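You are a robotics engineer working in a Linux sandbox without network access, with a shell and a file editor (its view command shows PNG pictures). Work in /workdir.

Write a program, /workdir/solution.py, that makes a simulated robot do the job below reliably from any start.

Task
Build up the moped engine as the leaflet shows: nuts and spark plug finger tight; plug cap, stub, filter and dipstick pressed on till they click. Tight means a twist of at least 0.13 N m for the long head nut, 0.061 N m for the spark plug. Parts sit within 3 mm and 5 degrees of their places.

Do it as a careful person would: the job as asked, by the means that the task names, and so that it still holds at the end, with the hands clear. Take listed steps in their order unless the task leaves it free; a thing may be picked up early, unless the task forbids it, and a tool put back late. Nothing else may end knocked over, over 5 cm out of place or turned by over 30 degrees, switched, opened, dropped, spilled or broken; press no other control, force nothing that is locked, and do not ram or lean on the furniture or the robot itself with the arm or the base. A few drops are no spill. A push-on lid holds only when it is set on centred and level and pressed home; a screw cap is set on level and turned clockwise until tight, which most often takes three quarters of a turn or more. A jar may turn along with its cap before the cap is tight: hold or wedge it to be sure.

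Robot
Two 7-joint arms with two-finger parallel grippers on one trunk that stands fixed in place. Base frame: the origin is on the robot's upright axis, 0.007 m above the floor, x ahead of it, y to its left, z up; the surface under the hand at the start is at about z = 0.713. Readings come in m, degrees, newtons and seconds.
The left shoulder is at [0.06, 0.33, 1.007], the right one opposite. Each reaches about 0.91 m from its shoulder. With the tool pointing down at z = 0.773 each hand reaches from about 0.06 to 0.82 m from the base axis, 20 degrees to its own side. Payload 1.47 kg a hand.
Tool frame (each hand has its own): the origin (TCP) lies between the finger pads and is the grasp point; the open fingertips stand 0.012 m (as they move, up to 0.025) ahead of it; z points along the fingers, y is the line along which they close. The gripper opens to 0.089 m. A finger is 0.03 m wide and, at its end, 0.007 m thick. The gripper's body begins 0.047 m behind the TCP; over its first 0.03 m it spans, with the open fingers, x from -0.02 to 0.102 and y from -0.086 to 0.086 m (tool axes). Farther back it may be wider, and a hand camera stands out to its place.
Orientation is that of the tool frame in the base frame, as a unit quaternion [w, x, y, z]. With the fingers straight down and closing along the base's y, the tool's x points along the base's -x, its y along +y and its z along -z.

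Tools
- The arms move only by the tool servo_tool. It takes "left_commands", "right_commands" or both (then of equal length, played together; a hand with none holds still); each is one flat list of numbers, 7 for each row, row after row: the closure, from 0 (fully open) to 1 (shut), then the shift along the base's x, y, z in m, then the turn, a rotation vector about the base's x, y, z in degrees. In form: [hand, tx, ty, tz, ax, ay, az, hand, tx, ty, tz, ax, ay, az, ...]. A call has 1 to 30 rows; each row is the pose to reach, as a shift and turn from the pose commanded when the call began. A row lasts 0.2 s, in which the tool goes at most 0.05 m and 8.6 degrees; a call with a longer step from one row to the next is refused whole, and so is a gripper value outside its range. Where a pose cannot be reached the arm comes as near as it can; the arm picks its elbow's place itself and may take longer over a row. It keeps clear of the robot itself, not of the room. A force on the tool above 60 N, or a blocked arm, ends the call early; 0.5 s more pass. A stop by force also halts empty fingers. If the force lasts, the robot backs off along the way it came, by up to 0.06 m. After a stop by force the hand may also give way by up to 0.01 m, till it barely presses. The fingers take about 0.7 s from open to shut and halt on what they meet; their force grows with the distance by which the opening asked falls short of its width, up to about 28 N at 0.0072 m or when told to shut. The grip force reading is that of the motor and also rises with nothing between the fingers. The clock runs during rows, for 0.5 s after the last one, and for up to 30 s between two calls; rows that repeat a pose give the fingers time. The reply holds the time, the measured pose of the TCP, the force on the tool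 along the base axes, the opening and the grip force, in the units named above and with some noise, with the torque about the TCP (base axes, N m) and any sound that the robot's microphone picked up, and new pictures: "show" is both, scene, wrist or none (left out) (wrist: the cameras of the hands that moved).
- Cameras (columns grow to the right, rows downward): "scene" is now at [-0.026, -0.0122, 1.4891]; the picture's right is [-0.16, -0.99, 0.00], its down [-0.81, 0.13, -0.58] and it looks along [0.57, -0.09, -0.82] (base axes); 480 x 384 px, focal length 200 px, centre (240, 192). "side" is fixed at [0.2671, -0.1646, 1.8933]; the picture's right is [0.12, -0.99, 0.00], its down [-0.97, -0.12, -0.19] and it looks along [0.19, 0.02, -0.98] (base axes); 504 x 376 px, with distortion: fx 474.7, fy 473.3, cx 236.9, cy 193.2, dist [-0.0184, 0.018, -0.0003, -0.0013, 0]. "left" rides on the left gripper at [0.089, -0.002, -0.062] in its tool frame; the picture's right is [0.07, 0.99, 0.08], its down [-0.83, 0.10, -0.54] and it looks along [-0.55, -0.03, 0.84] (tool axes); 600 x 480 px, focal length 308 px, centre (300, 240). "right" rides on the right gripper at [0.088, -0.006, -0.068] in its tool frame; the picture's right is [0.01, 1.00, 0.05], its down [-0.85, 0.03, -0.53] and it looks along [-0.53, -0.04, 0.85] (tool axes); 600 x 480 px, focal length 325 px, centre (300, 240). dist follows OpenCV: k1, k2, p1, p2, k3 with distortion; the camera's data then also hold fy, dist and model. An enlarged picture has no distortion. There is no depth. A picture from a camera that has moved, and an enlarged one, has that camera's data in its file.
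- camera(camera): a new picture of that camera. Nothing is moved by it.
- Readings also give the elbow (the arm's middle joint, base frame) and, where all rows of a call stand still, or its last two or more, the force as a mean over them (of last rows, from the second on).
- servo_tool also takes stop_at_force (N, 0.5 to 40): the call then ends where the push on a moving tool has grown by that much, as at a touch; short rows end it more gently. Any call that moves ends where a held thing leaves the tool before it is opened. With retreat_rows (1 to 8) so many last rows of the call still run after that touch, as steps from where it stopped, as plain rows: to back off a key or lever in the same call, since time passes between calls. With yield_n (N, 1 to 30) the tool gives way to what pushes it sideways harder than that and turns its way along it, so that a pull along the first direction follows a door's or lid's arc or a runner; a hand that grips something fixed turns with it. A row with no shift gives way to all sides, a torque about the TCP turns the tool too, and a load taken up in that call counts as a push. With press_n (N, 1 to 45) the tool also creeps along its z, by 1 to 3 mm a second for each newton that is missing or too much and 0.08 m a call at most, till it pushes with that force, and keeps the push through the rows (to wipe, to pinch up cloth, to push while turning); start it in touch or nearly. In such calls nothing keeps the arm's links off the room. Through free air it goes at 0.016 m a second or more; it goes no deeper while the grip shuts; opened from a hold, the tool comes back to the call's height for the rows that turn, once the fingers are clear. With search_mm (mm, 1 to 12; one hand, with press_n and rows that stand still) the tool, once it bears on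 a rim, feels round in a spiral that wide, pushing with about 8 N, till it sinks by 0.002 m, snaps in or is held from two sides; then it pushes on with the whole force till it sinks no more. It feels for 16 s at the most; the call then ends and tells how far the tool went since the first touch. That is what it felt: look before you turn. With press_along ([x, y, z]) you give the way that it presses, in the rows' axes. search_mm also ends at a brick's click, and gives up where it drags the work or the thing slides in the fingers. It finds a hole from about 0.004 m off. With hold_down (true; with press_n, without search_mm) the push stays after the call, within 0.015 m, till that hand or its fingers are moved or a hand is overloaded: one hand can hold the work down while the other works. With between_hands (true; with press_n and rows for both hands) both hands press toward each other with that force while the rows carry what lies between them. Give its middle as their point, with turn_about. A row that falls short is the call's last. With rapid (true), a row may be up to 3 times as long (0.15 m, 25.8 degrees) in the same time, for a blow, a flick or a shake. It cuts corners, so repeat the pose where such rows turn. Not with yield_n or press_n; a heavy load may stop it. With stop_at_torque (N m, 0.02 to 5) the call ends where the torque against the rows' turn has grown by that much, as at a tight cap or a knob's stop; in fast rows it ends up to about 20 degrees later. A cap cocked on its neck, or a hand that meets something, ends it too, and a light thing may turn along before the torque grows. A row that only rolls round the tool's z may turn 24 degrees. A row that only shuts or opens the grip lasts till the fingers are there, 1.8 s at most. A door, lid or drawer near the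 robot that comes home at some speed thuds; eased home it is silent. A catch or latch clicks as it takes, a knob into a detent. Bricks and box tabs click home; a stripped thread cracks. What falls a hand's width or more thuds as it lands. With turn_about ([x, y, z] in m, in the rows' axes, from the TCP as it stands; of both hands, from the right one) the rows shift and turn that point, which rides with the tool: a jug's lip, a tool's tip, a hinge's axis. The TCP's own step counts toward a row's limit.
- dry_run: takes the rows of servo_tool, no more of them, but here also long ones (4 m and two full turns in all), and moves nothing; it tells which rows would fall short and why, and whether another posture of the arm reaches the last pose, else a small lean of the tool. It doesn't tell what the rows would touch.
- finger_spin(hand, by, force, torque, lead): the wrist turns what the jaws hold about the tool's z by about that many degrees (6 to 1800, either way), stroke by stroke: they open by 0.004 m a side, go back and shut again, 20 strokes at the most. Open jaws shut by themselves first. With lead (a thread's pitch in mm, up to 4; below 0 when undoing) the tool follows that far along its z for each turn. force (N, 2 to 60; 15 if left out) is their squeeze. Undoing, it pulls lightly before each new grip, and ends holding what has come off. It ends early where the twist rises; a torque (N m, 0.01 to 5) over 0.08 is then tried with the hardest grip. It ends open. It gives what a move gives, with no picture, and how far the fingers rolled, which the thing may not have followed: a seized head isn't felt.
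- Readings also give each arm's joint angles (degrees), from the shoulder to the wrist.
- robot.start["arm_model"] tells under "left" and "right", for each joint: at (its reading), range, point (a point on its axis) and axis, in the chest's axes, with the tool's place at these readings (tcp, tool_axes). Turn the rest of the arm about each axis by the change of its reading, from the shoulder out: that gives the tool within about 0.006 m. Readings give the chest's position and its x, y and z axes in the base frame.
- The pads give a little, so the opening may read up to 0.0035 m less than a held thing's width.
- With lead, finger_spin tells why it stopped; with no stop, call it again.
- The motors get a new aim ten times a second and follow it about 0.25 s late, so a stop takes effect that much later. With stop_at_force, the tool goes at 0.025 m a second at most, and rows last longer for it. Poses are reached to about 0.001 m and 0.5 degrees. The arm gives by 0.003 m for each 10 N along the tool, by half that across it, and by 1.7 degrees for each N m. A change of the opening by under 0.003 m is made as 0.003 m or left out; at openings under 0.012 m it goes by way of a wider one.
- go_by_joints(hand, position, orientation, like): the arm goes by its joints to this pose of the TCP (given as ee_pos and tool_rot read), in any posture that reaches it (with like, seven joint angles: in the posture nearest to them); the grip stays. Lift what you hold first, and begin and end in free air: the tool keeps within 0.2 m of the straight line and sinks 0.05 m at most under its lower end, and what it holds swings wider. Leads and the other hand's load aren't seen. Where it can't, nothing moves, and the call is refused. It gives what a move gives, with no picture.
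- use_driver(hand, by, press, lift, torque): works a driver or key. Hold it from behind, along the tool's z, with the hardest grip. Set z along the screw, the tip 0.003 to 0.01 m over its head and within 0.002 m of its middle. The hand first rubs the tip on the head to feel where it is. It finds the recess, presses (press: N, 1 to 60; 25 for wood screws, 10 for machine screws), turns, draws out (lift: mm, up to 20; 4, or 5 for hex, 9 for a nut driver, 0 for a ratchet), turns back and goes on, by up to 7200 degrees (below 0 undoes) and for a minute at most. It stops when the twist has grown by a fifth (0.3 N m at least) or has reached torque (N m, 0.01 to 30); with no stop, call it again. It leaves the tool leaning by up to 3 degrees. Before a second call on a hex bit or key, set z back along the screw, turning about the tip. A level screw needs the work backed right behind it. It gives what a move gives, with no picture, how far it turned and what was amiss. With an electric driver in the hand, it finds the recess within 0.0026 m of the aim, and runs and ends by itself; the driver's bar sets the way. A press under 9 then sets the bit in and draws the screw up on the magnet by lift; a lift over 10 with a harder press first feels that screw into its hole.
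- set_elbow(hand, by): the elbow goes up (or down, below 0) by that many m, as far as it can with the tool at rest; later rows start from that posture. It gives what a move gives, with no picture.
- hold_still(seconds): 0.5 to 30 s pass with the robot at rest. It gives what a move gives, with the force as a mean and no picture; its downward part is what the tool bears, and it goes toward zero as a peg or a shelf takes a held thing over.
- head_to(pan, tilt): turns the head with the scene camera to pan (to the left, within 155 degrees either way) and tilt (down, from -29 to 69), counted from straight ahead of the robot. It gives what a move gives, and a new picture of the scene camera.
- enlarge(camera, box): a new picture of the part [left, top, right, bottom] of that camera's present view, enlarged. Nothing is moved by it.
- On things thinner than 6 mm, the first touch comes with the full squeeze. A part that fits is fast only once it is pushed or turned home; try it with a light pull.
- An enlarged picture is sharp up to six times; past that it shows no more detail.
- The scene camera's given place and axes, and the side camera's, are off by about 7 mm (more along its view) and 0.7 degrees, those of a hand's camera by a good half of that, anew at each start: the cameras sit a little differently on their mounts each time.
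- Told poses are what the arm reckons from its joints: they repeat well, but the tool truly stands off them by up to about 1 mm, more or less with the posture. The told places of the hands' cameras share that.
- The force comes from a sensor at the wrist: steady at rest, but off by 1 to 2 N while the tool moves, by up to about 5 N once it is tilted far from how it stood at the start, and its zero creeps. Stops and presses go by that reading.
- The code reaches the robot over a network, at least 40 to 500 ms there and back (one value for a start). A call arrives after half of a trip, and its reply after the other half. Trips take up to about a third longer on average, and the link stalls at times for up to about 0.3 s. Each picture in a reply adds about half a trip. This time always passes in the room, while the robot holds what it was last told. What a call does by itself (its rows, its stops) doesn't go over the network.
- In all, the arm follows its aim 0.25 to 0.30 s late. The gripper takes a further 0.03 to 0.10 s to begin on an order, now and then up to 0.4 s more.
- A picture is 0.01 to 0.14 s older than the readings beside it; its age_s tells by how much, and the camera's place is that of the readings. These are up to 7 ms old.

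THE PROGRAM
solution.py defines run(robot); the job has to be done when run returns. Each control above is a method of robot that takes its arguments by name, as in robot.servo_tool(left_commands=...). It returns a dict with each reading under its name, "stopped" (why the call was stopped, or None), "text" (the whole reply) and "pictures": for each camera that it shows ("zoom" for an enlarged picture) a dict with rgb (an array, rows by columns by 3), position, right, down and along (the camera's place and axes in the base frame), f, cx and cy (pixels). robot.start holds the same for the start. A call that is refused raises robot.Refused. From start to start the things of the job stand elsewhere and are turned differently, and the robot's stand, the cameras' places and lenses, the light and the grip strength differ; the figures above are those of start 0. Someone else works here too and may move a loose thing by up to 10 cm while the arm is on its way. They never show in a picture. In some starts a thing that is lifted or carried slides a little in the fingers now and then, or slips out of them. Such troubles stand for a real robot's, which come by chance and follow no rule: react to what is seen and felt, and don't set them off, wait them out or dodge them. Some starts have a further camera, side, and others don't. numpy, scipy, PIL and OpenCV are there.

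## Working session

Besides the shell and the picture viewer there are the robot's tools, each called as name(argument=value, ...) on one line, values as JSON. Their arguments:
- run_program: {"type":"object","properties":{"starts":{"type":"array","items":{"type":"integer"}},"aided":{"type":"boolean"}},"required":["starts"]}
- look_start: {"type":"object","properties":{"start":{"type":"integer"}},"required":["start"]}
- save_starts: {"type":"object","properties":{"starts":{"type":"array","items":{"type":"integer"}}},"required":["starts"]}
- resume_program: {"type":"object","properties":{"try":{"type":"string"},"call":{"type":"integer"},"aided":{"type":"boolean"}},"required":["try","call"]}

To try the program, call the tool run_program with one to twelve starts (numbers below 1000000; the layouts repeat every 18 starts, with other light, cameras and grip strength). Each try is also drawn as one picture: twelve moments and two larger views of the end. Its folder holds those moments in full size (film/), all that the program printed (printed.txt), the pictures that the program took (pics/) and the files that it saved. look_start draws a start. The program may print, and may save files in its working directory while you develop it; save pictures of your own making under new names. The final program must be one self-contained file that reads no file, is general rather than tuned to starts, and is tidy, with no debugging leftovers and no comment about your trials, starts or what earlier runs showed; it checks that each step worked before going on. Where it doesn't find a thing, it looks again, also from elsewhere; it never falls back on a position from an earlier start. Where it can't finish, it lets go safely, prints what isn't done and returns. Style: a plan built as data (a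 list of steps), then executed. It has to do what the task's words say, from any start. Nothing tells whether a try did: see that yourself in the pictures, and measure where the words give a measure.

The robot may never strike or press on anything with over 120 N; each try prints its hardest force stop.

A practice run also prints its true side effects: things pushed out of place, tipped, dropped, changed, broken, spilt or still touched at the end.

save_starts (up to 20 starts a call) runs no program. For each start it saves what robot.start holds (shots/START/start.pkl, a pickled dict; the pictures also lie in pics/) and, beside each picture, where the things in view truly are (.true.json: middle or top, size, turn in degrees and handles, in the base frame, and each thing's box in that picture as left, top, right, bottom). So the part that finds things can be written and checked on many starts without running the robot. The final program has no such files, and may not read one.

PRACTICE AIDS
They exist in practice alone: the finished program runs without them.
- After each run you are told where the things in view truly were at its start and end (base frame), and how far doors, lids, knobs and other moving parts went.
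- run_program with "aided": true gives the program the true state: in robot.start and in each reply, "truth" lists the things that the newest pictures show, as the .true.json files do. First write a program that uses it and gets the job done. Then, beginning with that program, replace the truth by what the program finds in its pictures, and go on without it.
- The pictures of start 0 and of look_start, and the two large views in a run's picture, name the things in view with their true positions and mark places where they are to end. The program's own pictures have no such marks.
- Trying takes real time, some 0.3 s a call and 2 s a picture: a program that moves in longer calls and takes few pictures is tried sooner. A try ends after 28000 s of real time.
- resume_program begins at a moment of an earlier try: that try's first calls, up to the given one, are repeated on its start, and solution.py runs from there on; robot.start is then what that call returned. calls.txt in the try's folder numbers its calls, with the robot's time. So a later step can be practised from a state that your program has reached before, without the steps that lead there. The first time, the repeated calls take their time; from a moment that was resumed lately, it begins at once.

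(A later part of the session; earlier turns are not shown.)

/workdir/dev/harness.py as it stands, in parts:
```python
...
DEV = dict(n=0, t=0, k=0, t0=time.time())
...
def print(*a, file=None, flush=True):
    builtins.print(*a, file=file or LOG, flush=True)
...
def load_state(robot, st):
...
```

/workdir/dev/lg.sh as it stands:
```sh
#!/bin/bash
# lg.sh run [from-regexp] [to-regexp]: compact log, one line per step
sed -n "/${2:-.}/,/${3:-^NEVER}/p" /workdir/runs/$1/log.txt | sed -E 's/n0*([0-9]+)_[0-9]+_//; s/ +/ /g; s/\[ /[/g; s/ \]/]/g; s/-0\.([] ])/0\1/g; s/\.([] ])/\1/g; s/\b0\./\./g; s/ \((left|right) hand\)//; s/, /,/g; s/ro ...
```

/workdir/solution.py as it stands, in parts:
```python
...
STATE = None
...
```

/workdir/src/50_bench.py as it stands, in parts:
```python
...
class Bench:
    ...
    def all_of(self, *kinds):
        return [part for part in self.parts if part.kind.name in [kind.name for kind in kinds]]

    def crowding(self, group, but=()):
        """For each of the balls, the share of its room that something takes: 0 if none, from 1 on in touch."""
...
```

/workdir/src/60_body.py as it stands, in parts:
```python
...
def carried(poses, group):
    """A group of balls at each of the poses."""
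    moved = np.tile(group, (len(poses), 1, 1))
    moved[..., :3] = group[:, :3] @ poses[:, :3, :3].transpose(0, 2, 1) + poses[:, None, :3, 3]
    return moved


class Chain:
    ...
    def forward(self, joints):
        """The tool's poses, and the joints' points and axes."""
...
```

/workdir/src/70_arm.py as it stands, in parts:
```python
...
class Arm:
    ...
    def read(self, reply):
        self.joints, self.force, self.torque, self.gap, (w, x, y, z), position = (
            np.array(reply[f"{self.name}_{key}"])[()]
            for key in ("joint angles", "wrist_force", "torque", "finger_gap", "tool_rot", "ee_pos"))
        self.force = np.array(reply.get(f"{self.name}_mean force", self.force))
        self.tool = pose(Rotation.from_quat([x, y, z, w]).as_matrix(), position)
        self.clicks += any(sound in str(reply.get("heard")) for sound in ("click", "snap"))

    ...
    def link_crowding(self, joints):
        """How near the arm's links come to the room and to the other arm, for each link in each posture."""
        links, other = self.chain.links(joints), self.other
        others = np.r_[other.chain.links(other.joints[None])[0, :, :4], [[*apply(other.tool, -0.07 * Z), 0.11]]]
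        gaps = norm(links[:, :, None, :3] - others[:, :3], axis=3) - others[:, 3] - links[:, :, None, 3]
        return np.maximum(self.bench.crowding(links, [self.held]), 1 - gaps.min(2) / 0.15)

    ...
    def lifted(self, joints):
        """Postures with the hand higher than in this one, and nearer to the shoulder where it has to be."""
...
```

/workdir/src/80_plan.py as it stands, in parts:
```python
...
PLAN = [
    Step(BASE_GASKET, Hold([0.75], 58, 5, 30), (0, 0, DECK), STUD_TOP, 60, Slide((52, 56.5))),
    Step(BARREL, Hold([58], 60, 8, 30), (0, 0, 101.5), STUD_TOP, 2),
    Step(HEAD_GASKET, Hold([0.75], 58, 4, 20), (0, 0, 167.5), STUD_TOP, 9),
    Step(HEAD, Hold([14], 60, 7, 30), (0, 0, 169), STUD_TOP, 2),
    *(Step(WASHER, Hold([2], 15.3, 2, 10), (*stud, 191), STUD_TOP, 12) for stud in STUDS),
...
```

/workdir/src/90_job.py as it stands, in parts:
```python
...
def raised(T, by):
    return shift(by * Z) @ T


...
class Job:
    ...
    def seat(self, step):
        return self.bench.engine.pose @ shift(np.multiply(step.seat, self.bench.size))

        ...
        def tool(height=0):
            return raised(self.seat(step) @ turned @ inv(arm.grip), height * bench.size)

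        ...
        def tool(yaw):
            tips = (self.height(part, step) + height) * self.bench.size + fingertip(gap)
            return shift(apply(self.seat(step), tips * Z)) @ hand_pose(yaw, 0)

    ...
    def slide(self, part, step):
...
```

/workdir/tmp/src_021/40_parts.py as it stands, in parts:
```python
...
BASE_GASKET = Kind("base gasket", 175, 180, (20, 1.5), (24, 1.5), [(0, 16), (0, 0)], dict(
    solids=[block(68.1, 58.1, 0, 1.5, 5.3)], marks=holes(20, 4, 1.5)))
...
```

```bash
cd /workdir && cat src/10_geometry.py src/20_shapes.py src/40_parts.py
```

```text
import itertools
from collections import namedtuple
from contextlib import suppress
from functools import cached_property, lru_cache

import cv2
import numpy as np
from numpy.linalg import inv, norm
from scipy import ndimage
from scipy.optimize import least_squares
from scipy.sparse.csgraph import dijkstra
from scipy.spatial.transform import Rotation

MM = 0.001
X, Y, Z = np.eye(3)


class Trouble(Exception):
    """An action did not work out; the step that it belongs to may be tried again."""


# ---------------------------------------------------------------- poses (4 x 4 matrices)

def unit(v):
    v = np.asarray(v, float)
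    return v / np.maximum(norm(v, axis=-1, keepdims=True), 1e-12)


def pose(axes=np.eye(3), origin=(0, 0, 0)):
    T = np.eye(4)
    T[:3, :3], T[:3, 3] = axes, origin
    return T


def shift(*by):
    return pose(origin=np.ravel(by))


def turn(axis, degrees):
    return pose(Rotation.from_rotvec(unit(axis) * degrees, degrees=True).as_matrix())


def about(point, T):
    """The motion T, taken about a point instead of the origin."""
    return shift(point) @ T @ shift(-np.asarray(point))


def apply(T, points):
    return np.asarray(points) @ T[:3, :3].T + T[:3, 3]


def turn_between(A, B):
    """Rotation vector (degrees, base axes) that takes pose A's axes to pose B's."""
    return Rotation.from_matrix(B[..., :3, :3] @ np.swapaxes(A[..., :3, :3], -1, -2)).as_rotvec(degrees=True)


def angle(a, b):
    return np.degrees(np.arccos(np.clip(np.sum(unit(a) * unit(b), axis=-1), -1, 1)))


def heading(v):
    return np.degrees(np.arctan2(v[1], v[0]))


DOWN = turn(Y, 180)


# ---------------------------------------------------------------- shapes

def disc(radius, z, sides=32, at=(0, 0)):
    a = (np.arange(sides) + 0.5) * 2 * np.pi / sides
    return np.c_[at[0] + radius * np.cos(a), at[1] + radius * np.sin(a), np.full(sides, z)]


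def slab(length, width, z, corner=0, at=(0, 0)):
    """Outline of a rectangle with rounded corners."""
    ring = disc(1, z, 20 if corner else 4)
    ring[:, :2] = at + corner * ring[:, :2] + np.sign(ring[:, :2]) * (length / 2 - corner, width / 2 - corner)
    return ring


def lathe(*profile, sides=32, at=(0, 0)):
    """A solid is a stack of convex outlines; this one is turned from (radius, height) pairs."""
    return np.array([disc(r, z, sides, at) for r, z in profile])


def block(length, width, low, high, corner=0, at=(0, 0)):
    return np.array([slab(length, width, z, corner, at) for z in (low, high)])


def beyond_corner(a, b):
    return np.hypot(np.maximum(a, 0), np.maximum(b, 0)) + np.minimum(np.maximum(a, b), 0)


class Shape:
    """Solids whose edges show, bulk that only hides and blocks, and flat marks such as the mouths of holes."""

    def __init__(self, solids=(), bulk=(), marks=(), size=1.0):
        solids, bulk, marks = ([size * s for s in group] for group in (solids, bulk, marks))
        edges = [e for s in solids for e in self.solid_edges(s)] + [self.mark_edges(m) for m in marks]
        edges = np.concatenate([np.stack(e, -2).reshape(-1, 4, 3) for e in edges] + [np.zeros((0, 4, 3))])
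        self.tail, self.head, self.one_side, self.other_side = edges.transpose(1, 0, 2)
        bend = angle(self.one_side, self.other_side)
        self.is_mark = np.arange(len(edges)) >= len(edges) - sum(map(len, marks))
        self.is_crease = (bend > 38) | self.is_mark
        self.pieces = [s[i:i + 2] for s in solids + bulk for i in range(len(s) - 1)
                       if norm(s[i].mean(0) - s[i + 1].mean(0)) > 1e-5]
        self.corners = np.concatenate([p.reshape(-1, 3) for p in self.pieces])
        self.middle = (self.corners.min(0) + self.corners.max(0)) / 2
        self.radius = norm(self.corners - self.middle, axis=1).max()

    @staticmethod
    def faces(solid):
        """Outward normals of the bottom, of each band of sides, and of the top."""
        ahead = np.roll(solid, -1, 1) - solid
        up = np.broadcast_to(unit(np.cross(solid[0], ahead[0]).sum(0)), solid[:1].shape)
        return np.concatenate([-up, unit(np.cross(ahead[:-1], np.diff(solid, axis=0))), up])

    def solid_edges(self, solid):
        faces = self.faces(solid)
        return [(solid, np.roll(solid, -1, 1), faces[:-1], faces[1:]),
                (solid[:-1], solid[1:], np.roll(faces[1:-1], 1, 1), faces[1:-1])]

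    def mark_edges(self, ring):
        up = self.faces(ring[None])[-1]
        return ring, np.roll(ring, -1, 0), up, up

    @cached_property
    def planes(self):
        normals, offsets = [], []
        for piece in self.pieces:
            bottom, sides, top = self.faces(piece)
            normals.append(np.r_[bottom[:1], sides, top[:1]])
            offsets.append(np.sum(normals[-1] * np.r_[piece[0, :1], piece[0], piece[1, :1]], 1))
        return np.concatenate(normals), np.concatenate(offsets), np.cumsum([0] + [len(n) for n in normals[:-1]])

    @cached_property
    def boxes(self):
        """Each piece wrapped in a box with rounded corners: its centre, axes, half sizes and corner radius."""
        boxes = []
        for piece in self.pieces:
            across, up = unit(piece[0, 0] - piece[0, -1]), unit(piece[1].mean(0) - piece[0].mean(0))
            centre, axes = piece.mean((0, 1)), np.c_[np.cross(across, up), across, up]
            extent = abs((piece.reshape(-1, 3) - centre) @ axes)
            corner = (extent.max(0)[:2].sum() - extent[:, :2].sum(1).max()) / (2 - np.sqrt(2))
            boxes.append((centre, axes, extent.max(0), corner))
        return boxes

    def distance(self, points):
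        least = np.full(len(points), np.inf)
        for centre, axes, half, corner in self.boxes:
            x, y, z = (abs((points - centre) @ axes) - half).T
            least = np.minimum(least, beyond_corner(beyond_corner(x + corner, y + corner) - corner, z))
        return least

    def hides(self, points, eye, margin=-0.12 * MM):
        """Which of the points lie in or behind the shape, grown by the margin, as seen from the eye."""
        hidden = norm(np.cross(self.middle - eye, unit(points - eye)), axis=1) < self.radius + margin
        if not hidden.any():
            return hidden
        normals, offsets, firsts = self.planes
        outside = points[hidden] @ normals.T - offsets - margin
        rate = (eye - points[hidden]) @ normals.T
        crossing = -outside / np.where(abs(rate) < 1e-12, 1e-12, rate)
        enters = np.maximum.reduceat(np.where(rate < 0, crossing, 0), firsts, axis=1)
        leaves = np.minimum.reduceat(np.where(rate >= 0, crossing, 1), firsts, axis=1)
        hidden[hidden] = (np.maximum(enters, 0) < leaves).any(1)
        return hidden

    def contour(self, eye, count):
        """Evenly spread points on the edges that show from the eye: the points and their edges' directions."""
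        sight = eye - self.tail
        one, other = np.sum(self.one_side * sight, 1) > 0, np.sum(self.other_side * sight, 1) > 0
        span = self.head - self.tail
        length = norm(np.cross(span, unit(sight)), axis=1) * ((one != other) | (one & self.is_crease))
        length *= 1 + self.is_mark
        ends = np.cumsum(length + 1e-15)
        along = (np.arange(count) + 0.5) / count * ends[-1]
        edge = np.searchsorted(ends, along)
        points = self.head[edge] - span[edge] * ((ends[edge] - along) / (length[edge] + 1e-15))[:, None]
        seen = ~self.hides(points, eye)
        return points[seen], unit(span[edge[seen]])


# ---------------------------------------------------------------- the kit (mm, at its nominal size)

STUDS = [(-24, -22), (24, 22), (-24, 22), (24, -22)]
STUD_TOP, DECK, CASE_TOP = 207.5, 100, 90
INTAKE, OIL_HOLE = (86, 0), (140, 0)


def holes(bore, radius, z):
    return [disc(bore, z, 48)] + [disc(radius, z, at=stud) for stud in STUDS]


ENGINE = dict(
    solids=[block(235, 140, 0, 4, at=(57.5, 0)), block(122, 65.3, 89, CASE_TOP, at=(95, 0)),
            block(68.4, 61.5, 85, 99), lathe((17.8, DECK), (17.8, 142.4), (17.2, 143.4)),
            *(lathe((2.7, DECK), (2.7, 192), (3, 192), (3, 206), (2, STUD_TOP), sides=16, at=s) for s in STUDS)],
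    bulk=[block(202, 63, 4, 89, at=(61, 0)),
          apply(shift(0, 0, 50) @ turn(X, 90), lathe((38, -52), (38, 53), (33, 58)))],
    marks=[disc(11.9, CASE_TOP, at=INTAKE), disc(4.3, CASE_TOP, at=OIL_HOLE),
           *(disc(4.9, 6, 16, (x, y)) for x in (-48, 163) for y in (-58, 58))])

# hue: None for bare metal; period: the turn (degrees) after which it looks alike, 0 if it is round;
# ring: radius and height of the round edge that gives it away when it stands; face: those of a circle of its hue;
# rests: the ways it may be found, as its tilt and the height of what it rests on.
Kind = namedtuple("Kind", "name hue period ring face rests drawing")

BASE_GASKET = Kind("base gasket", 175, 180, (20, 1.5), (24, 1.5), [(0, 16), (0, 0)], dict(
    solids=[block(68.1, 58.1, 0, 1.5, 5.3)], marks=holes(20, 4, 1.5)))
HEAD_GASKET = Kind("copper head gasket", 43, 180, (20, 1.5), (24, 1.5), [(0, 16), (0, 0)], dict(
    solids=[block(64.1, 58.1, 0, 1.5, 5.3)], marks=holes(20, 4, 1.5)))
BARREL = Kind("cylinder barrel", None, 180, (19.6, 66), (25, 66), [(0, 0)], dict(
    solids=[block(96.2, 60.1, 61, 62.9, 11.6)], bulk=[block(62, 60, 0, 66, 5.4), block(95, 59.5, 10, 61, 12)],
    marks=[*holes(19.6, 3.9, 66), slab(62.2, 60.1, 66, 5.4)]))
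HEAD = Kind("cylinder head", None, 180, (7, 22), (14, 22), [(0, 0)], dict(
    solids=[block(2.3, w, 8, 32, at=(s * x, 0)) for s in (-1, 1) for x, w in ((36.5, 55), (41.5, 51), (46.5, 45.4))],
    bulk=[block(66, 60, 0, 22, 6), block(95.4, 60, 2, 5, 10)],
    marks=[*holes(7.1, 3.9, 22), slab(66.1, 60.1, 22, 6), slab(95.6, 60.1, 5, 10)]))
WASHER = Kind("washer", 62, 0, (7.65, 4), (6, 4), [(0, 16), (0, 0)], dict(
    solids=[lathe((7.65, 0), (7.65, 4))], marks=[disc(4.1, 4)]))
NUT = Kind("head nut", None, 60, (6.8, 22), (2, 13), [(90, 0), (0, 0)], dict(
    solids=[lathe((7.5, 0), (7.5, 22.1), sides=6), lathe((6.3, 21.5), (5.75, 24.6), (3.3, 26.5))],
    marks=[disc(3.3, 0)[::-1]]))
PLUG = Kind("spark plug", None, 0, (6, 59), (2, 42), [(95, 0), (0, 0), (0, 6)], dict(
    solids=[lathe((5.6, 0), (6.5, 1), (6.5, 13), (9.5, 13), (9.5, 16)), lathe((6, 24), (6, 59), (2.7, 59), (2.7, 66))],
    bulk=[lathe((10, 16), (10, 24))]))
CAP = Kind("plug cap", 20, 0, (7, 43), (4, 22), [(90, 0), (0, 0)], dict(
    solids=[lathe((10.2, 0), (10.2, 29.8), (7.5, 34), (7.5, 41.8), (6, 44))], marks=[disc(8, 0)[::-1]]))
DIPSTICK = Kind("dipstick", 238, 0, (10, 48), (4, 40), [(90, 0), (0, 6)], dict(
    solids=[lathe((2.4, 0), (3.45, 2), (3.45, 18.6), (4.75, 21.9), (4.75, 30), (10.6, 30), (10.6, 47.2), (9, 49))]))
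STUB = Kind("intake stub", None, 0, (6.9, 29), (14, 19), [(0, 0), (0, 6)], dict(
    solids=[lathe((11.5, 0), (11.5, 9.6), (18, 9.6), (18, 19.4), (9.9, 19.4), (9.9, 25), (8.8, 29))],
    marks=[disc(6.9, 29)]))
FILTER = Kind("air filter", None, 0, (21.9, 46), (10, 46), [(0, 0)], dict(
    solids=[lathe((14, 0), (14, 15.4), (21.9, 15.4), (21.9, 46))]))

DRILLED_BLOCK = Kind("drilled block", 47, 180, None, (10, 17), [(0, 0), (90, 0)], dict(solids=[block(40, 115, 0, 17)]))
CUBE = Kind("wooden cube", 47, 90, None, (13, 36), [(0, 0)], dict(solids=[block(35.5, 35.5, 0, 35.5)]))
PEG_BOARD = Kind("peg board", 47, 180, None, (9, 16), [(0, 0)], dict(solids=[block(32, 180, 0, 16)]))
GASKET_REST = Kind("gasket rest", 47, 180, None, (12, 15), [(0, 0)], dict(solids=[block(40, 190, 0, 15)]))

# What is on the bench, and how many of each; the plainer to see, the earlier it is looked for.
KIT = [(BARREL, 1), (BASE_GASKET, 1), (HEAD_GASKET, 1), (HEAD, 1), (FILTER, 1), (PEG_BOARD, 1), (DRILLED_BLOCK, 1),
       (CUBE, 1), (WASHER, 4), (CAP, 1), (DIPSTICK, 1), (PLUG, 1), (STUB, 1), (NUT, 4)]

LEAFLET = dict(solids=[apply(turn(Y, 25), block(3, 420, 0, 310))], bulk=[block(190, 420, 0, 3, at=(95, 0))])
TABLE = dict(bulk=[block(700, 1200, -30, 0)], marks=[slab(700, 1200, 0)])
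WALLS = dict(bulk=[block(3000, 1000, -1000, 2000, at=(0, 1095)), block(1000, 3000, -1000, 2000, at=(845, 0))])
STAND = dict(bulk=[block(400, 960, 0, 745, at=(-40, 0)), lathe((35, 0), (35, 1550), at=(-60, 0)),
                   *(lathe((62, 700), (62, 900), at=(60, y)) for y in (-330, 330))])


class Thing:
    """Something in the room: its shape and where it was last seen. A part has a kind, too."""

    def __init__(self, shape, at, kind=None):
        self.shape, self.pose, self.kind = shape, at, kind

    @property
    def middle(self):
        return apply(self.pose, self.shape.middle)

    @property
    def top(self):
        return apply(self.pose, self.shape.corners)[:, 2].max()

    @property
    def bottom(self):
        return apply(self.pose, self.shape.corners)[:, 2].min()

    def distance(self, points):
        return self.shape.distance(apply(inv(self.pose), points))

    def hides(self, points, eye, margin):
        back = inv(self.pose)
        return self.shape.hides(apply(back, points), apply(back, eye), margin)


def resting(shape, tilt):
    """The pose of a shape that rests, so tilted, with its middle over the origin."""
    T = turn(Y, tilt) @ shift(-shape.middle)
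    return shift(-Z * apply(T, shape.corners)[:, 2].min()) @ T
```

```bash
cd /workdir && cat > dev/off.py <<'EOF'
"""offline job from a saved state"""
import glob,pickle,sys,time,os
exec(''.join(open(f).read() for f in sorted(glob.glob('/workdir/src/*.py'))))
os.chdir('/workdir/tmp'); STATE=None
exec(open('/workdir/dev/harness.py').read()); del print
def off_job(run,k,right=None,left=None):
    st=pickle.load(open(f'/workdir/runs/{run}/state_{k}.pkl','rb'))
    class R:
        class Refused(Exception): pass
        def hold_still(s,seconds):
            d={}
            for h in('left','right'):
                d.update({h+'_joint angles':[3,-53,0,126.5,0,106.5,3],h+'_wrist_force':[0,0,0],h+'_torque':[0,0,0],h+'_finger_gap':.066,h+'_tool_rot':[0,1,0,0],h+'_ee_pos':[.24,.32 if h=='left' else -.32,1.15]})
            return d
    job=load_state(R(),st); DEV['job']=job
    for a,j in zip(job.arms,(right,left)):
        def swing(goal,a=a):
            a.joints=np.array(goal,float); a.aim=a.tool=a.chain.forward(a.joints[None])[0][0]; a.trail.append(a.joints.round())
        a.swing=swing; a.trail=[]
        if j is not None: a.swing(j)
    return job
EOF
cat > dev/t_x.py <<'EOF'
exec(open('/workdir/dev/off.py').read())
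def diag(a,goal):
    hand=a.hand(a.gap).copy(); hand[:,4]=.05
    def cr(j):
        p=a.chain.forward(j)[0]; return np.c_[a.link_crowding(j),a.bench.crowding(carried(p,hand)).max(1)]
    print('from',a.joints.round(),a.tool[:3,3],'to',goal.round())
    print(cr(np.array([a.joints,goal])).round(2))
    for nm,e in(('near',a.joints),('far',goal)):
        for l in a.lifted(e):
            print(nm,l.round(),a.chain.forward(l[None])[0][0][:3,3],cr(np.linspace(e,l,20)).max(0).round(2))
job=off_job('025_start31',1,right=[40.1, 28.7, 21.9, 131.4, -126.5, 85.4, 156.5]); a=job.arms[0]
diag(a,np.array([3,-53,0,126.5,0,106.5,3.]))
job=off_job('025_start29',0,left=[36.7, 13.6, -2.4, 99.8, -7.7, 72.7, 132.5]); 
for run,j in(('025_start29',[36.7, 13.6, -2.4, 99.8, -7.7, 72.7, 132.5]),('025_start21',[22.0, -7.1, -2.2, 123.7, -10.9, 66.6, 116.3])):
    job=off_job(run,0,left=j); p=job.bench.all_of(BASE_GASKET)[0]; p.pose=raised(job.seat(PLAN[0]),.04)
    for a in job.arms:
        def r(goal,a=a,o=a.route):
            try: return o(goal)
            except Trouble: diag(a,goal); raise
        a.route=r
    try: job.slide(p,PLAN[0])
    except Exception as ex: print(repr(ex))
EOF
python3 dev/t_x.py
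```

```text
from [  40.   29.   22.  131. -126.   85.  156.] [0.4865 0.0521 0.8854] to [  3. -53.   0. 126.   0. 106.   3.]
[[0.   0.   0.   0.   0.   0.   0.   0.   0.   0.   0.   0.   0.   0.   0.48]
 [0.   0.   0.   0.   0.   0.   0.   0.   0.   0.   0.   0.   0.   0.   0.  ]]
near [  40.   18.   22.  133. -123.   79.  152.] [0.4865 0.0521 0.9454] [0.  0.  0.  0.  0.  0.  0.  0.  0.  0.  0.  0.  0.  0.  0.5]
near [  38.    4.   22.  132. -118.   67.  141.] [0.4865 0.0521 1.0454] [0.   0.   0.   0.   0.   0.   0.   0.   0.   0.   0.13 0.   0.   0.   0.58]
near [  36.   -4.   22.  129. -113.   60.  132.] [0.4865 0.0521 1.1157] [0.   0.   0.   0.   0.   0.   0.   0.   0.   0.   0.17 0.   0.03 0.06 0.66]
far [  3. -47.   0. 113.   0. 114.   3.] [ 0.2395 -0.3206  1.21  ] [0. 0. 0. 0. 0. 0. 0. 0. 0. 0. 0. 0. 0. 0. 0.]
far [  3. -33.   0.  84.   0. 129.   3.] [ 0.2395 -0.3206  1.31  ] [0. 0. 0. 0. 0. 0. 0. 0. 0. 0. 0. 0. 0. 0. 0.]
far [  3. -20.   0.  58.   0. 141.   3.] [ 0.2395 -0.3206  1.37  ] [0. 0. 0. 0. 0. 0. 0. 0. 0. 0. 0. 0. 0. 0. 0.]
AttributeError("'R' object has no attribute 'servo_tool'")
from [  3. -53.   0. 126.   0. 106.   3.] [ 0.24 -0.32  1.15] to [  79.   45.    0.   99. -100.   82.  144.]
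[[0.   0.   0.   0.   0.   0.   0.   0.   0.   0.   0.   0.   0.   0.   0.  ]
 [0.   0.   0.   0.   0.   0.   0.   0.07 0.27 0.53 0.55 0.3  0.33 0.   0.5 ]]
near [  3. -47.   0. 113.   0. 114.   3.] [ 0.2399 -0.3204  1.2102] [0. 0. 0. 0. 0. 0. 0. 0. 0. 0. 0. 0. 0. 0. 0.]
near [  3. -33.   0.  84.   0. 129.   3.] [ 0.2399 -0.3204  1.3102] [0. 0. 0. 0. 0. 0. 0. 0. 0. 0. 0. 0. 0. 0. 0.]
near [  3. -20.   0.  58.   0. 141.   3.] [ 0.2399 -0.3204  1.3702] [0. 0. 0. 0. 0. 0. 0. 0. 0. 0. 0. 0. 0. 0. 0.]
far [  79.   37.    0.  101. -100.   81.  139.] [0.4015 0.2229 0.9473] [0.   0.   0.   0.   0.   0.   0.   0.07 0.29 0.64 0.63 0.41 0.35 0.17 0.52]
far [ 79.  27.   0. 102. -98.  80. 129.] [0.4015 0.2229 1.0473] [0.   0.   0.   0.   0.   0.   0.   0.07 0.32 0.72 0.99 0.62 0.64 0.77 0.55]
far [ 79.  21.   0.  99. -97.  79. 121.] [0.4015 0.2229 1.1146] [0.   0.   0.   0.   0.   0.   0.   0.07 0.34 0.75 1.06 0.76 0.96 1.13 0.57]
Trouble('the right arm has no free way')
```

```bash
cd /workdir && dev/lg.sh 025_start34 "STEP 13"; dev/lg.sh 025_start24 "STEP 13" "no air filter is" | cut -c1-7000
```

```text
STEP 13 plug cap call 577 t 1749.4 real 2300;locate .97 [-.5 .5 1.3];plan (np.float64(1.7),'right',10,80);aside .19 0 .11 right 0;hover .94;[587] F;gripped 20.2 [.4 .2 1.9];grip .88 [.2 .5 -.4] [-.1 0 .6];grip .89 [-.3 .2 0] [-.1 0 -.1];[595] F;locate .96 [3 -2.1 .2];plan (np.float64(1.3),'right',30,60);hover .94;gripped 20.2 [.1 .6 .1];grip .82 [.6 .6 -.1] [.2 0 .4];engine .81 [-.6 -.2 -1.8];[615] F;low -3.5 felt [1 .2 2.9];grip .83 [-.1 -.3 .3] [0 -.1 .1];engine .64 [.8 -.1 -.7];after .86 [.1 0 2.7] .9;[624] F;touched [-.2 .5 -.2];pressed 12 [.7 .7 -.2] [-1 -1 10];pressed 24 [1.7 1.2 -.9] [-1 -1 22];[627] heard: snap;pressed 36 [.1 0 -1.6] [-3 -3 34];engine .63 [.7 -.2 1.3];after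 .88 [.3 .1 -.9] .8;
STEP 14 intake stub call 630 t 1844.9 real 2440;locate .84 [.5 1.4 -.5];plan (np.float64(.28),'right',10,10);hover .77;gripped 35.3 [-.2 .2 -.4];grip .59 [.1 .4 .9] [.6 .5 -.1];engine .67 [-1 .5 -.2];[647] F;low -1.5 felt [-.5 .7 1.6];grip .74 [.1 -.2 .3] [.4 -.6 -.1];engine .88 [-.9 0 .3];after .81 [.1 .1 1.6] .5;[655] F;touched [-.2 .3 1];[656] heard: snap;pressed 12 [.5 .5 -.5] [-1 -1 10];engine .87 [-.9 -.4 0];after .69 [0 .2 1.5] .8;
STEP 15 dipstick call 659 t 1889.4 real 2489;locate .79 [-.2 .9 .2];plan (np.float64(4.04),'right',10,100);aside inf 0 .14 right 10;hover .83;gripped 20.7 [.4 .2 .4];grip .77 [-.2 .3 .7] [-.1 -.1 -.1];grip .80 [-.3 .1 .1] [0 -.2 0];[676] F;locate .82 [2.4 -1.8 .4];plan (np.float64(1.03),'right',54,36);hover .79;gripped 21.1 [-.1 -.2 .4];[691] go_by_joints REFUSED;grip .77 [-.2 .2 .1] [.4 .7 -.3];engine .61 [-1.6 1.1 -.2];[697] F;low 5.5 felt [-.1 -.4 7.2];grip .70 [.2 -.2 -.2] [.1 .3 0];engine .76 [-1.1 .8 -.4];after .79 [0 0 1.5] .5;[706] F;touched [.2 .2 2.1];pressed 12 [.2 .1 2] [-2 -1 11];pressed 24 [0 .1 1.8] [-3 -1 22];pressed 36 [0 .1 1.5] [-3 -1 34];[710] servo_tool REFUSED 48 is not a number from 1 to 45 0 [array([23.,15.,-.,118.,.,46.,53]),array([3.,-53.,.,126.,.,106.,3])];Trying again: the right arm refused: 48 is not a number from 1 to 45.;engine .65 [-1.4 .6 -.7];after .76 [0 -.2 1.3] .3;[714] F;touched [-.4 -.2 2.4];pressed 12 [-.6 .1 2.2] [-2 -1 11];pressed 24 [-.8 -.1 2] [-3 -1 22];pressed 36 [-1.5 .1 1.8] [-3 -1 34];[718] servo_tool REFUSED 48 is not a number from 1 to 45 0 [array([20.,15.,4.,118.,-2.,45.,24]),array([3.,-53.,.,126.,.,106.,3])];Trying again: the right arm refused: 48 is not a number from 1 to 45.;engine .66 [-.8 .8 -.8];after .76 [0 -.2 2] .3;[722] F;touched [.3 .1 1.9];pressed 12 [.6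 0 1.8] [-2 -1 11];pressed 24 [.6 -.1 1.6] [-3 -1 22];pressed 36 [.4 -.3 1.3] [-3 -2 34];[726] servo_tool REFUSED 48 is not a number from 1 to 45 0 [array([22.,16.,1.,117.,-.,47.,23]),array([3.,-53.,.,126.,.,106.,3])];Trying again: the right arm refused: 48 is not a number from 1 to 45.;locate .84 [.2 -.3 0];plan (np.float64(.04),'right',0,0);hover .78;gripped 21.1 [-.2 .2 .5];grip .71 [-1.1 0 1.1] [.1 -.4 0];engine .63 [.3 .1 .9];[742] F;low -2.5 felt [-.9 .5 7.4];grip .66 [-.1 .1 -.1] [-.3 -.4 0];engine .88 [.2 1 -.5];after .80 [0 0 1.8] .2;[751] F;touched [.3 -.1 1.6];pressed 12 [.7 .3 1.4] [-2 -1 11];pressed 24 [.7 .1 1.3] [-3 -1 22];[754] heard: snap;pressed 36 [.2 -.1 .4] [-4 -1 34];engine .87 [.3 .8 -.4];after .81 [0 -.1 .7] .2;
STEP 16 air filter call 757 t 2074.4 real 2682;locate .95 [-.7 .1 -1.3];plan (np.float64(.31),'right',20,20);hover .89;gripped 43.5 [.1 -.2 -.1];grip .83 [1 .4 -1.5] [.9 -.1 .3];engine .81 [-.2 .2 -.5];[776] F;low -3.5 felt [.4 .4 2.1];grip .71 [0 -.1 -.2] [.1 -.1 0];engine .56 [.1 -.9 -1];after .66 [-.1 .1 1.6] 1.1;[786] F;touched [.2 -.2 2.7];pressed 12 [.2 -.1 2.4] [-2 -1 11];pressed 24 [.3 0 2] [-3 -2 22];[789] heard: snap;pressed 36 [.1 0 1] [-3 -2 34];engine .56 [.1 -.9 -1.1];after .70 [-.2 .1 .4] 1.1;DONE 793 2131.2;

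STEP 13 plug cap call 662 t 1613.1 real 1997;locate .97 [-.5 .1 1.4];plan (np.float64(.92),'right',42,48);hover .96;gripped 20.2 [.2 .3 -.4];grip .95 [-.2 0 1.4] [-.1 -.5 -.3];engine .65 [.2 .4 .1];[681] F;low -3.5 felt [-.3 .5 .3];grip .95 [-.3 0 .1] [-.1 -.6 -.2];engine .69 [.5 .4 -.4];after .91 [0 0 .3] .3;[690] F;touched [.1 -.1 2.2];pressed 12 [-.1 .2 2.1] [-2 -2 10];pressed 24 [-.4 0 1.9] [-2 -2 22];pressed 36 [-.2 .2 1.7] [-3 -2 33];[694] servo_tool REFUSED 48 is not a number from 1 to 45 0 [array([46.,34.,-1.,62.,1.,83.,76]),array([3.,-53.,.,126.,.,106.,3])];Trying again: the right arm refused: 48 is not a number from 1 to 45.;engine .70 [.2 .6 -.4];after .90 [.3 .4 .3] .3;[698] F;touched [.2 0 1.8];pressed 12 [.5 0 1.7] [-2 -2 10];pressed 24 [.2 0 1.5] [-2 -2 22];pressed 36 [.1 -.3 1.3] [-3 -3 34];[702] servo_tool REFUSED 48 is not a number from 1 to 45 0 [array([46.,34.,-1.,62.,1.,82.,76]),array([3.,-53.,.,126.,.,106.,3])];Trying again: the right arm refused: 48 is not a number from 1 to 45.;engine .69 [.4 .4 -.4];after .91 [.1 .3 .8] .5;[706] F;touched [-.3 -.1 1.4];pressed 12 [-.4 -.2 1.3] [-2 -2 10];pressed 24 [-.7 -.4 1.1] [-2 -2 22];[709] heard: snap;pressed 36 [-1.1 -.8 .3] [-2 -2 33];engine .70 [.3 .7 -.4];after .90 [.1 .1 -.8] .4;
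STEP 14 intake stub call 712 t 1690.8 real 2151;locate .82 [.6 .1 -.3];plan (np.float64(.14),'right',10,10);hover .63;gripped 35.5 [.4 .3 .3];grip .66 [-1.1 -.1 .2] [.5 -.6 0];engine .59 [0 .1 -.4];[731] F;low -2.5 felt [.6 .1 1];grip .75 [-.2 .2 0] [0 -.1 .1];engine .89 [.1 .9 0];after .81 [.3 -.2 -.1] .5;[739] F;touched [-.4 -.1 2.9];[740] heard: snap;pressed 12 [-.4 -.1 1.5] [-3 -3 10];engine .88 [0 -.4 -.4];after .83 [0 .1 0] .1;
STEP 15 dipstick call 743 t 1736.0 real 2199;locate .82 [-.7 -.3 .3];plan (np.float64(.82),'right',54,36);hover .80;gripped 21.3 [.3 -.1 .6];grip .73 [.9 .3 -.5] [-.2 -.3 .1];engine .57 [-.6 .8 -.3];[761] F;low 3.5 felt [.5 -.8 5.8];grip .55 [-1 -.2 .8] [.1 -.5 -.2];engine .74 [-3.1 1.5 -5.1];after .53 [0 -.2 1.4] 1.6;[769] F;touched [0 .1 6.7];[770] heard: snap;pressed 12 [-.1 .5 5.5] [-3 -2 10];engine .72 [-2.8 1.4 -4.7];after .52 [0 -.2 .7] 1.7;
STEP 16 air filter call 773 t 1779.1 real 2246;locate .96 [-.1 -.3 -1.1];plan (np.float64(.27),'right',20,20);hover .74;gripped 43.4 [0 .1 .2];grip .61 [-3.2 -.1 -1.9] [.4 -8 -.4];engine .62 [.1 .2 -.4];[789] the force on the tool passed its limit at 69 N (the readings are from after the stop) | stops so far: 1,the hardest at 69 N;Trying again: the right arm stopped in the force on the tool passed its limit at 69 N (the readings are from after the stop); the commanded pose is now the measured one.;grip .24 [-11.2 .2 -4.8] [1.9 -21 0];[791] stops so far: 1,the hardest at 69 N;grip .17 [-3.7 0 6.8] [.6 11.7 -.2];[793] stops so far: 1,the hardest at 69 N;[794] stops so far: 1,the hardest at 69 N;[795] stops so far: 1,the hardest at 69 N;[796] stops so far: 1,the hardest at 69 N;[797] stops so far: 1,the hardest at 69 N;locate .08 [-3.6 7.9 -.5];[799] stops so far: 1,the hardest at 69 N;[800] stops so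 far: 1,the hardest at 69 N;[802] stops so far: 1,the hardest at 69 N;[803] stops so far: 1,the hardest at 69 N;[805] stops so far: 1,the hardest at 69 N;[806] stops so far: 1,the hardest at 69 N;leads [(np.float64(.7),array([.381,-.306,.714])),(np.float64(.08),array([.316,-.037,.713]))];[808] stops so far: 1,the hardest at 69 N;POSTURE [19.738,.84,.0,135.15,-14.732,60.354,148.904] [6.2,.9,13.6,135.2,-15.1,60.5,149.4];[809] stops so far: 1,the hardest at 69 N;locate .95 [-.6 -.2 -2.4];plan (np.float64(.28),'right',20,20);[811] stops so far: 1,the hardest at 69 N;[812] stops so far: 1,the hardest at 69 N;hover .83;[814] stops so far: 1,the hardest at 69 N;[815] stops so far: 1,the hardest at 69 N;[816] stops so far: 1,the hardest at 69 N;[817] stops so far: 1,the hardest at 69 N;gripped 43.8 [.1 0 0];[818] stops so far: 1,the hardest at 69 N;[819] stops so far: 1,the hardest at 69 N;[820] stops so far: 1,the hardest at 69 N;grip .69 [-1 .5 -1.1] [-1.9 -.2 .7];engine .70 [.4 0 -.2];[823] the force on the tool passed its limit at 60 N (the readings are from after the stop) | stops so far: 2,the hardest at 69 N;Trying again: the right arm stopped in the force on the tool passed its limit at 60 N (the readings are from after the stop); the commanded pose is now the measured one.;grip .74 [-10.6 0 -10] [-.1 -21.3 0];[825] stops so far: 2,the hardest at 69 N;grip .76 [.2 -.1 .5] [-.8 -12.1 -.1];[827] F | stops so far: 2,the hardest at 69 N;[828] stops so far: 2,the hardest at 69 N;[829] stops so far: 2,the hardest at 69 N;[830] stops so far: 2,the hardest at 69 N;[831] stops so far: 2,the hardest at 69 N;locate .94 [1.3 -1.3 -1.6];plan (np.float64(.27),'right',20,20);[833] stops so far: 2,the hardest at 69 N;[834] stops so far: 2,the hardest at 69 N;hover .85;[836] stops so far: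 2,the hardest at 69 N;[837] stops so far: 2,the hardest at 69 N;[838] stops so far: 2,the hardest at 69 N;[839] stops so far: 2,the hardest at 69 N;gripped 42.8 [.2 .3 0];[840] stops so far: 2,the hardest at 69 N;[841] stops so far: 2,the hardest at 69 N;[842] stopped: the force on the tool passed its limit at 74 N (the readings are from after the stop) | stops so far: 3,the hardest at 74 N;Trying again: the right arm stopped: the force on the tool passed its limit at 74 N (the readings are from after the stop); the commanded pose is now the measured one.;grip .65 [-.4 -.7 -1.2] [2.2 -.1 -.7];[844] stops so far: 3,the hardest at 74 N;[845] stops so far: 3,the hardest at 74 N;grip .76 [-.8 .1 0] [-.9 -3.7 .1];[847] F | stops so far: 3,the hardest at 74 N;[848] stops so far: 3,the hardest at 74 N;[849] stops so far: 3,the hardest at 74 N;[850] stops so far: 3,the hardest at 74 N;[851] stops so far: 3,the hardest at 74 N;locate .96 [.5 -.4 -1.5];plan (np.float64(.26),'right',20,20);[853] stops so far: 3,the hardest at 74 N;[854] stops so far: 3,the hardest at 74 N;hover .86;[856] stops so far: 3,the hardest at 74 N;[857] stops so far: 3,the hardest at 74 N;[858] stops so far: 3,the hardest at 74 N;[859] stops so far: 3,the hardest at 74 N;gripped 43.4 [0 -.4 .6];[860] stops so far: 3,the hardest at 74 N;[861] stops so far: 3,the hardest at 74 N;[862] stops so far: 3,the hardest at 74 N;grip .68 [-.4 -.1 -.7] [.4 -.5 .1];engine .70 [.3 .3 -.5];[865] the force on the tool passed its limit at 102 N (the readings are from after the stop) | stops so far: 4,the hardest at 102 N;Trying again: the right arm stopped in the force on the tool passed its limit at 102 N (the readings are from after the stop); the commanded pose is now the measured one.;grip .35 [-9.1 .6 4.5] [.1 0 0];[867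] stops so far: 4,the hardest at 102 N;grip .27 [-10 .2 4.8] [.2 -.1 -.1];[869] stops so far: 4,the hardest at 102 N;[870] stops so far: 4,the hardest at 102 N;[871] stops so far: 4,the hardest at 102 N;[872] stops so far: 4,the hardest at 102 N;[873] heard: thud | stops so far: 4,the hardest at 102 N;locate .02 [-2.5 -6.6 1.4];[875] stops so far: 4,the hardest at 102 N;[876] stops so far: 4,the hardest at 102 N;[878] stops so far: 4,the hardest at 102 N;[879] stops so far: 4,the hardest at 102 N;[881] stops so far: 4,the hardest at 102 N;[882] stops so far: 4,the hardest at 102 N;leads [(np.float64(.18),array([.757,-.124,.713])),(np.float64(.11),array([.297,.031,.713]))];[884] stops so far: 4,the hardest at 102 N;[885] stops so far: 4,the hardest at 102 N;[886] stops so far: 4,the hardest at 102 N;[888] stops so far: 4,the hardest at 102 N;[889] stops so far: 4,the hardest at 102 N;[891] stops so far: 4,the hardest at 102 N;[893] stops so far: 4,the hardest at 102 N;[895] stops so far: 4,the hardest at 102 N;[897] stops so far: 4,the hardest at 102 N;[899] stops so far: 4,the hardest at 102 N;[901] stops so far: 4,the hardest at 102 N;[903] stops so far: 4,the hardest at 102 N;[904] stops so far: 4,the hardest at 102 N;[905] stops so far: 4,the hardest at 102 N;[906] stops so far: 4,the hardest at 102 N;[908] stops so far: 4,the hardest at 102 N;[909] stops so far: 4,the hardest at 102 N;[911] stops so far: 4,the hardest at 102 N;[913] stops so far: 4,the hardest at 102 N;[915] stops so far: 4,the hardest at 102 N;[917] stops so far: 4,the hardest at 102 N;[919] stops so far: 4,the hardest at 102 N;[921] stops so far: 4,the hardest at 102 N;[923] stops so far: 4,the hardest at 102 N;leads [(np.float64(.29),array([.859,.275,.713])),(np.float64(.09),array([.328,.597,.713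]))];[924] stops so far: 4,the hardest at 102 N;[925] stops so far: 4,the hardest at 102 N;locate .14 [1.1 -8.3 -.1];Trying again: no air filter is to be seen.;
```

```bash
cd /workdir && sed -i 's/s\/REFUSED it found/s\/ \\| stops so far.*\/\/; \/stops so far\/d; s\/np.float64\/\/g; s\/REFUSED it found/' dev/lg.sh && sed -n 105,125p runs/025_start24/log.txt | cut -c1-150; echo; sed -n 168,190p runs/025_start24/log.txt | cut -c1-200; echo; sed -n 236,256p runs/025_start29/log.txt | cut -c1-200;  echo; sed -n 168,180p runs/025_start25/log.txt | cut -c1-200; sed -n 400,412p runs/025_start29/log.txt | cut -c1-200
```

```text
  low 11.0 felt [-0.  -0.6 12.3]
  n0353_061_grip 0.80 [-0.3 -0.  -0.1] [ 0.4 -0.1  0.1]
  pushed [ 0.7 -0.6 11.8]
  n0357_062_engine 0.70 [-0.1 -0.1  0.8] 
  n0357_063_after 0.71 [-0.1  0.  -0.8] 0.2
STEP 8 head nut call 357 t 571.1 real 818
  n0361_064_locate 0.84 [-0.3 -0.1  1. ] 
  plan (np.float64(0.94), 'left', 54, 36)
  n0365_065_hover 0.76 [ 0.2  0.4 -0.9] 
  [368] row 3 (left hand): F
  gripped 0.0 [ 0.4 -0.3  2.5]
Trying again: the fingers did not get the head nut.
  n0375_066_locate 0.01 [ 8.7 -3.8 -0. ] 
  POSTURE [32.515, -3.258, 0.0, 113.307, 9.186, 74.779, -120.27] [19.4, -3.3, 12.8, 113.2, 9.8, 75.1, -120.9]
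  leads [(np.float64(0.63), array([ 0.395, -0.065,  0.72 ])), (np.float64(0.16), array([0.587, 0.11 , 0.719]))]
  n0388_067_locate 0.89 [-0.4 -0.1 -0.3] 
  plan (np.float64(1.3), 'left', 54, 36)
  n0394_068_hover 0.84 [0.  0.1 0.7] 
  [397] row 4 (left hand): F
  gripped 14.9 [ 0.2 -0.1  0.6]
  n0403_069_grip 0.85 [-0.2  0.   1.1] [-0.1  0.6  0.5]

  plan (np.float64(1.88), 'left', 10, 80)
  aside 0.27 0 0.3 left 10
  n0482_090_hover 0.75 [0.1 0.1 0.4] 
  [485] row 4 (left hand): F
  gripped 14.9 [ 0.2 -0.2  1.4]
  n0489_091_grip 0.84 [ 0.6 -0.  -0.7] [-0.1  0.3  0.3]
  [490] stopped (left hand): the held thing left the tool | heard: thud
  POSTURE [3.52, 22.045, 1.4, 62.454, -0.685, 105.49, -0.42] [10.3, 34.0, 2.3, 67.5, -1.8, 91.0, 0.1]
Trying again: the head nut slipped out.
  n0494_092_locate 0.06 [-6.2 -9.  -0.4] 
  leads [(np.float64(0.61), array([0.425, 0.39 , 0.72 ])), (np.float64(0.24), array([ 0.433, -0.168,  0.719]))]
  n0506_093_locate 0.81 [ 1.1 -4.3  0. ] 
  plan None
  aside 0.32 90 1.33 left 54
  n0509_094_hover 0.78 [-0.1  0.2  2.4] 
  [512] row 4 (left hand): F
  gripped 26.2 [-0.2 -0.2 -1.2]
  n0516_095_grip 0.93 [-0.9 -0.   1.4] [ 0.   0.2 -0.5]
  n0521_096_grip 0.91 [-0.3 -0.1  0.4] [-0.  -0.1 -0.1]
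  [522] row 17 (left hand): F
  n0528_097_locate 0.79 [0.7 0.2 0.3] 
  plan (np.float64(0.98), 'left', 42, 48)
  n0531_098_hover 0.79 [ 0.1 -0.1 -0.2] 

  [552] row 18 (right hand): F
  n0558_117_locate 0.72 [ 1.   1.1 -0.3] 
  plan (np.float64(1.24), 'left', 54, 41)
  n0564_118_hover 0.68 [ 0.2 -0.2 -0.9] 
  [567] row 3 (left hand): F
  gripped 12.0 [0.4 0.4 1.4]
  [570] row 5 (left hand): the held thing left the tool
Trying again: the spark plug slipped out.
  n0574_119_locate 0.39 [ 2.6  3.2 -0.7] 
  leads [(np.float64(0.54), array([0.411, 0.23 , 0.73 ])), (np.float64(0.34), array([0.458, 0.024, 0.73 ]))]
  n0588_120_locate 0.72 [-0.  -0.1 -0.3] 
  plan (np.float64(1.07), 'left', 42, 53)
  n0591_121_hover 0.73 [-0.  -0.  -0.1] 
  [594] row 4 (left hand): F
  gripped 12.0 [ 0.6 -0.1  0.3]
  n0600_122_grip 0.70 [-1.1  0.1  1.5] [-0.3 -6.9  0.3]
  n0601_123_engine 0.47 [-0.1 -0.6  0.2] 
  [604] row 6 (left hand): F
  low 0.5 felt [-0.6 -1.3  5. ]
  n0605_124_grip 0.67 [-0.1  0.2  0.2] [-0.4  0.3  0.5]
  n0611_125_engine 0.60 [ 0.6 -1.4  0.9] 

STEP 11 head nut call 379 t 1044.7 real 1344
  n0383_090_locate 0.72 [-0.4  0.4  1. ] 
  plan (np.float64(0.83), 'right', 54, 36)
  n0386_091_hover 0.36 [-0.   0.  -0.1] 
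Trying again: the head nut has been moved.
  n0389_092_locate 0.01 [1.  8.5 0. ] 
  leads [(np.float64(0.59), array([ 0.485, -0.066,  0.735])), (np.float64(0.15), array([ 0.497, -0.103,  0.736]))]
  n0402_093_locate 0.76 [-0.5 -0.1  0.6] 
  plan (np.float64(1.01), 'right', 42, 48)
  n0405_094_hover 0.72 [-0. -0.  0.] 
  [408] row 4 (right hand): F
  gripped 14.9 [-0.5 -0.1  0.5]
  n0415_095_grip 0.77 [-0.3 -0.2 -0.4] [-0.3  0.4 -0.2]
  pressed 36 [0.3 0.2 1. ] [-2. -2. 34.]
  [811] servo_tool REFUSED 48 is not a number from 1 to 45 0 [array([ 35.,  22.,   0., 108.,  -0.,  48.,  96.]), array([  3., -53.,   0., 126.,   0., 106.,   3.])]
Trying again: the right arm refused: 48 is not a number from 1 to 45.
  [811] stopped (right hand): the force on the tool passed its limit at 60 N (the readings are from after the stop) | heard: snap | stops so far: 1, the hardest at 60 N
  POSTURE [22.909, 6.22, 0.0, 119.835, 24.806, 48.643, -82.758] [33.1, 22.4, 1.7, 108.3, -0.5, 49.0, 87.5]
Trying again: the right arm stopped (right hand): the force on the tool passed its limit at 60 N (the readings are from after the stop); the commanded pose is now the measured one.
TROUBLE the intake stub could not be fitted ['steps', 'do']
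```

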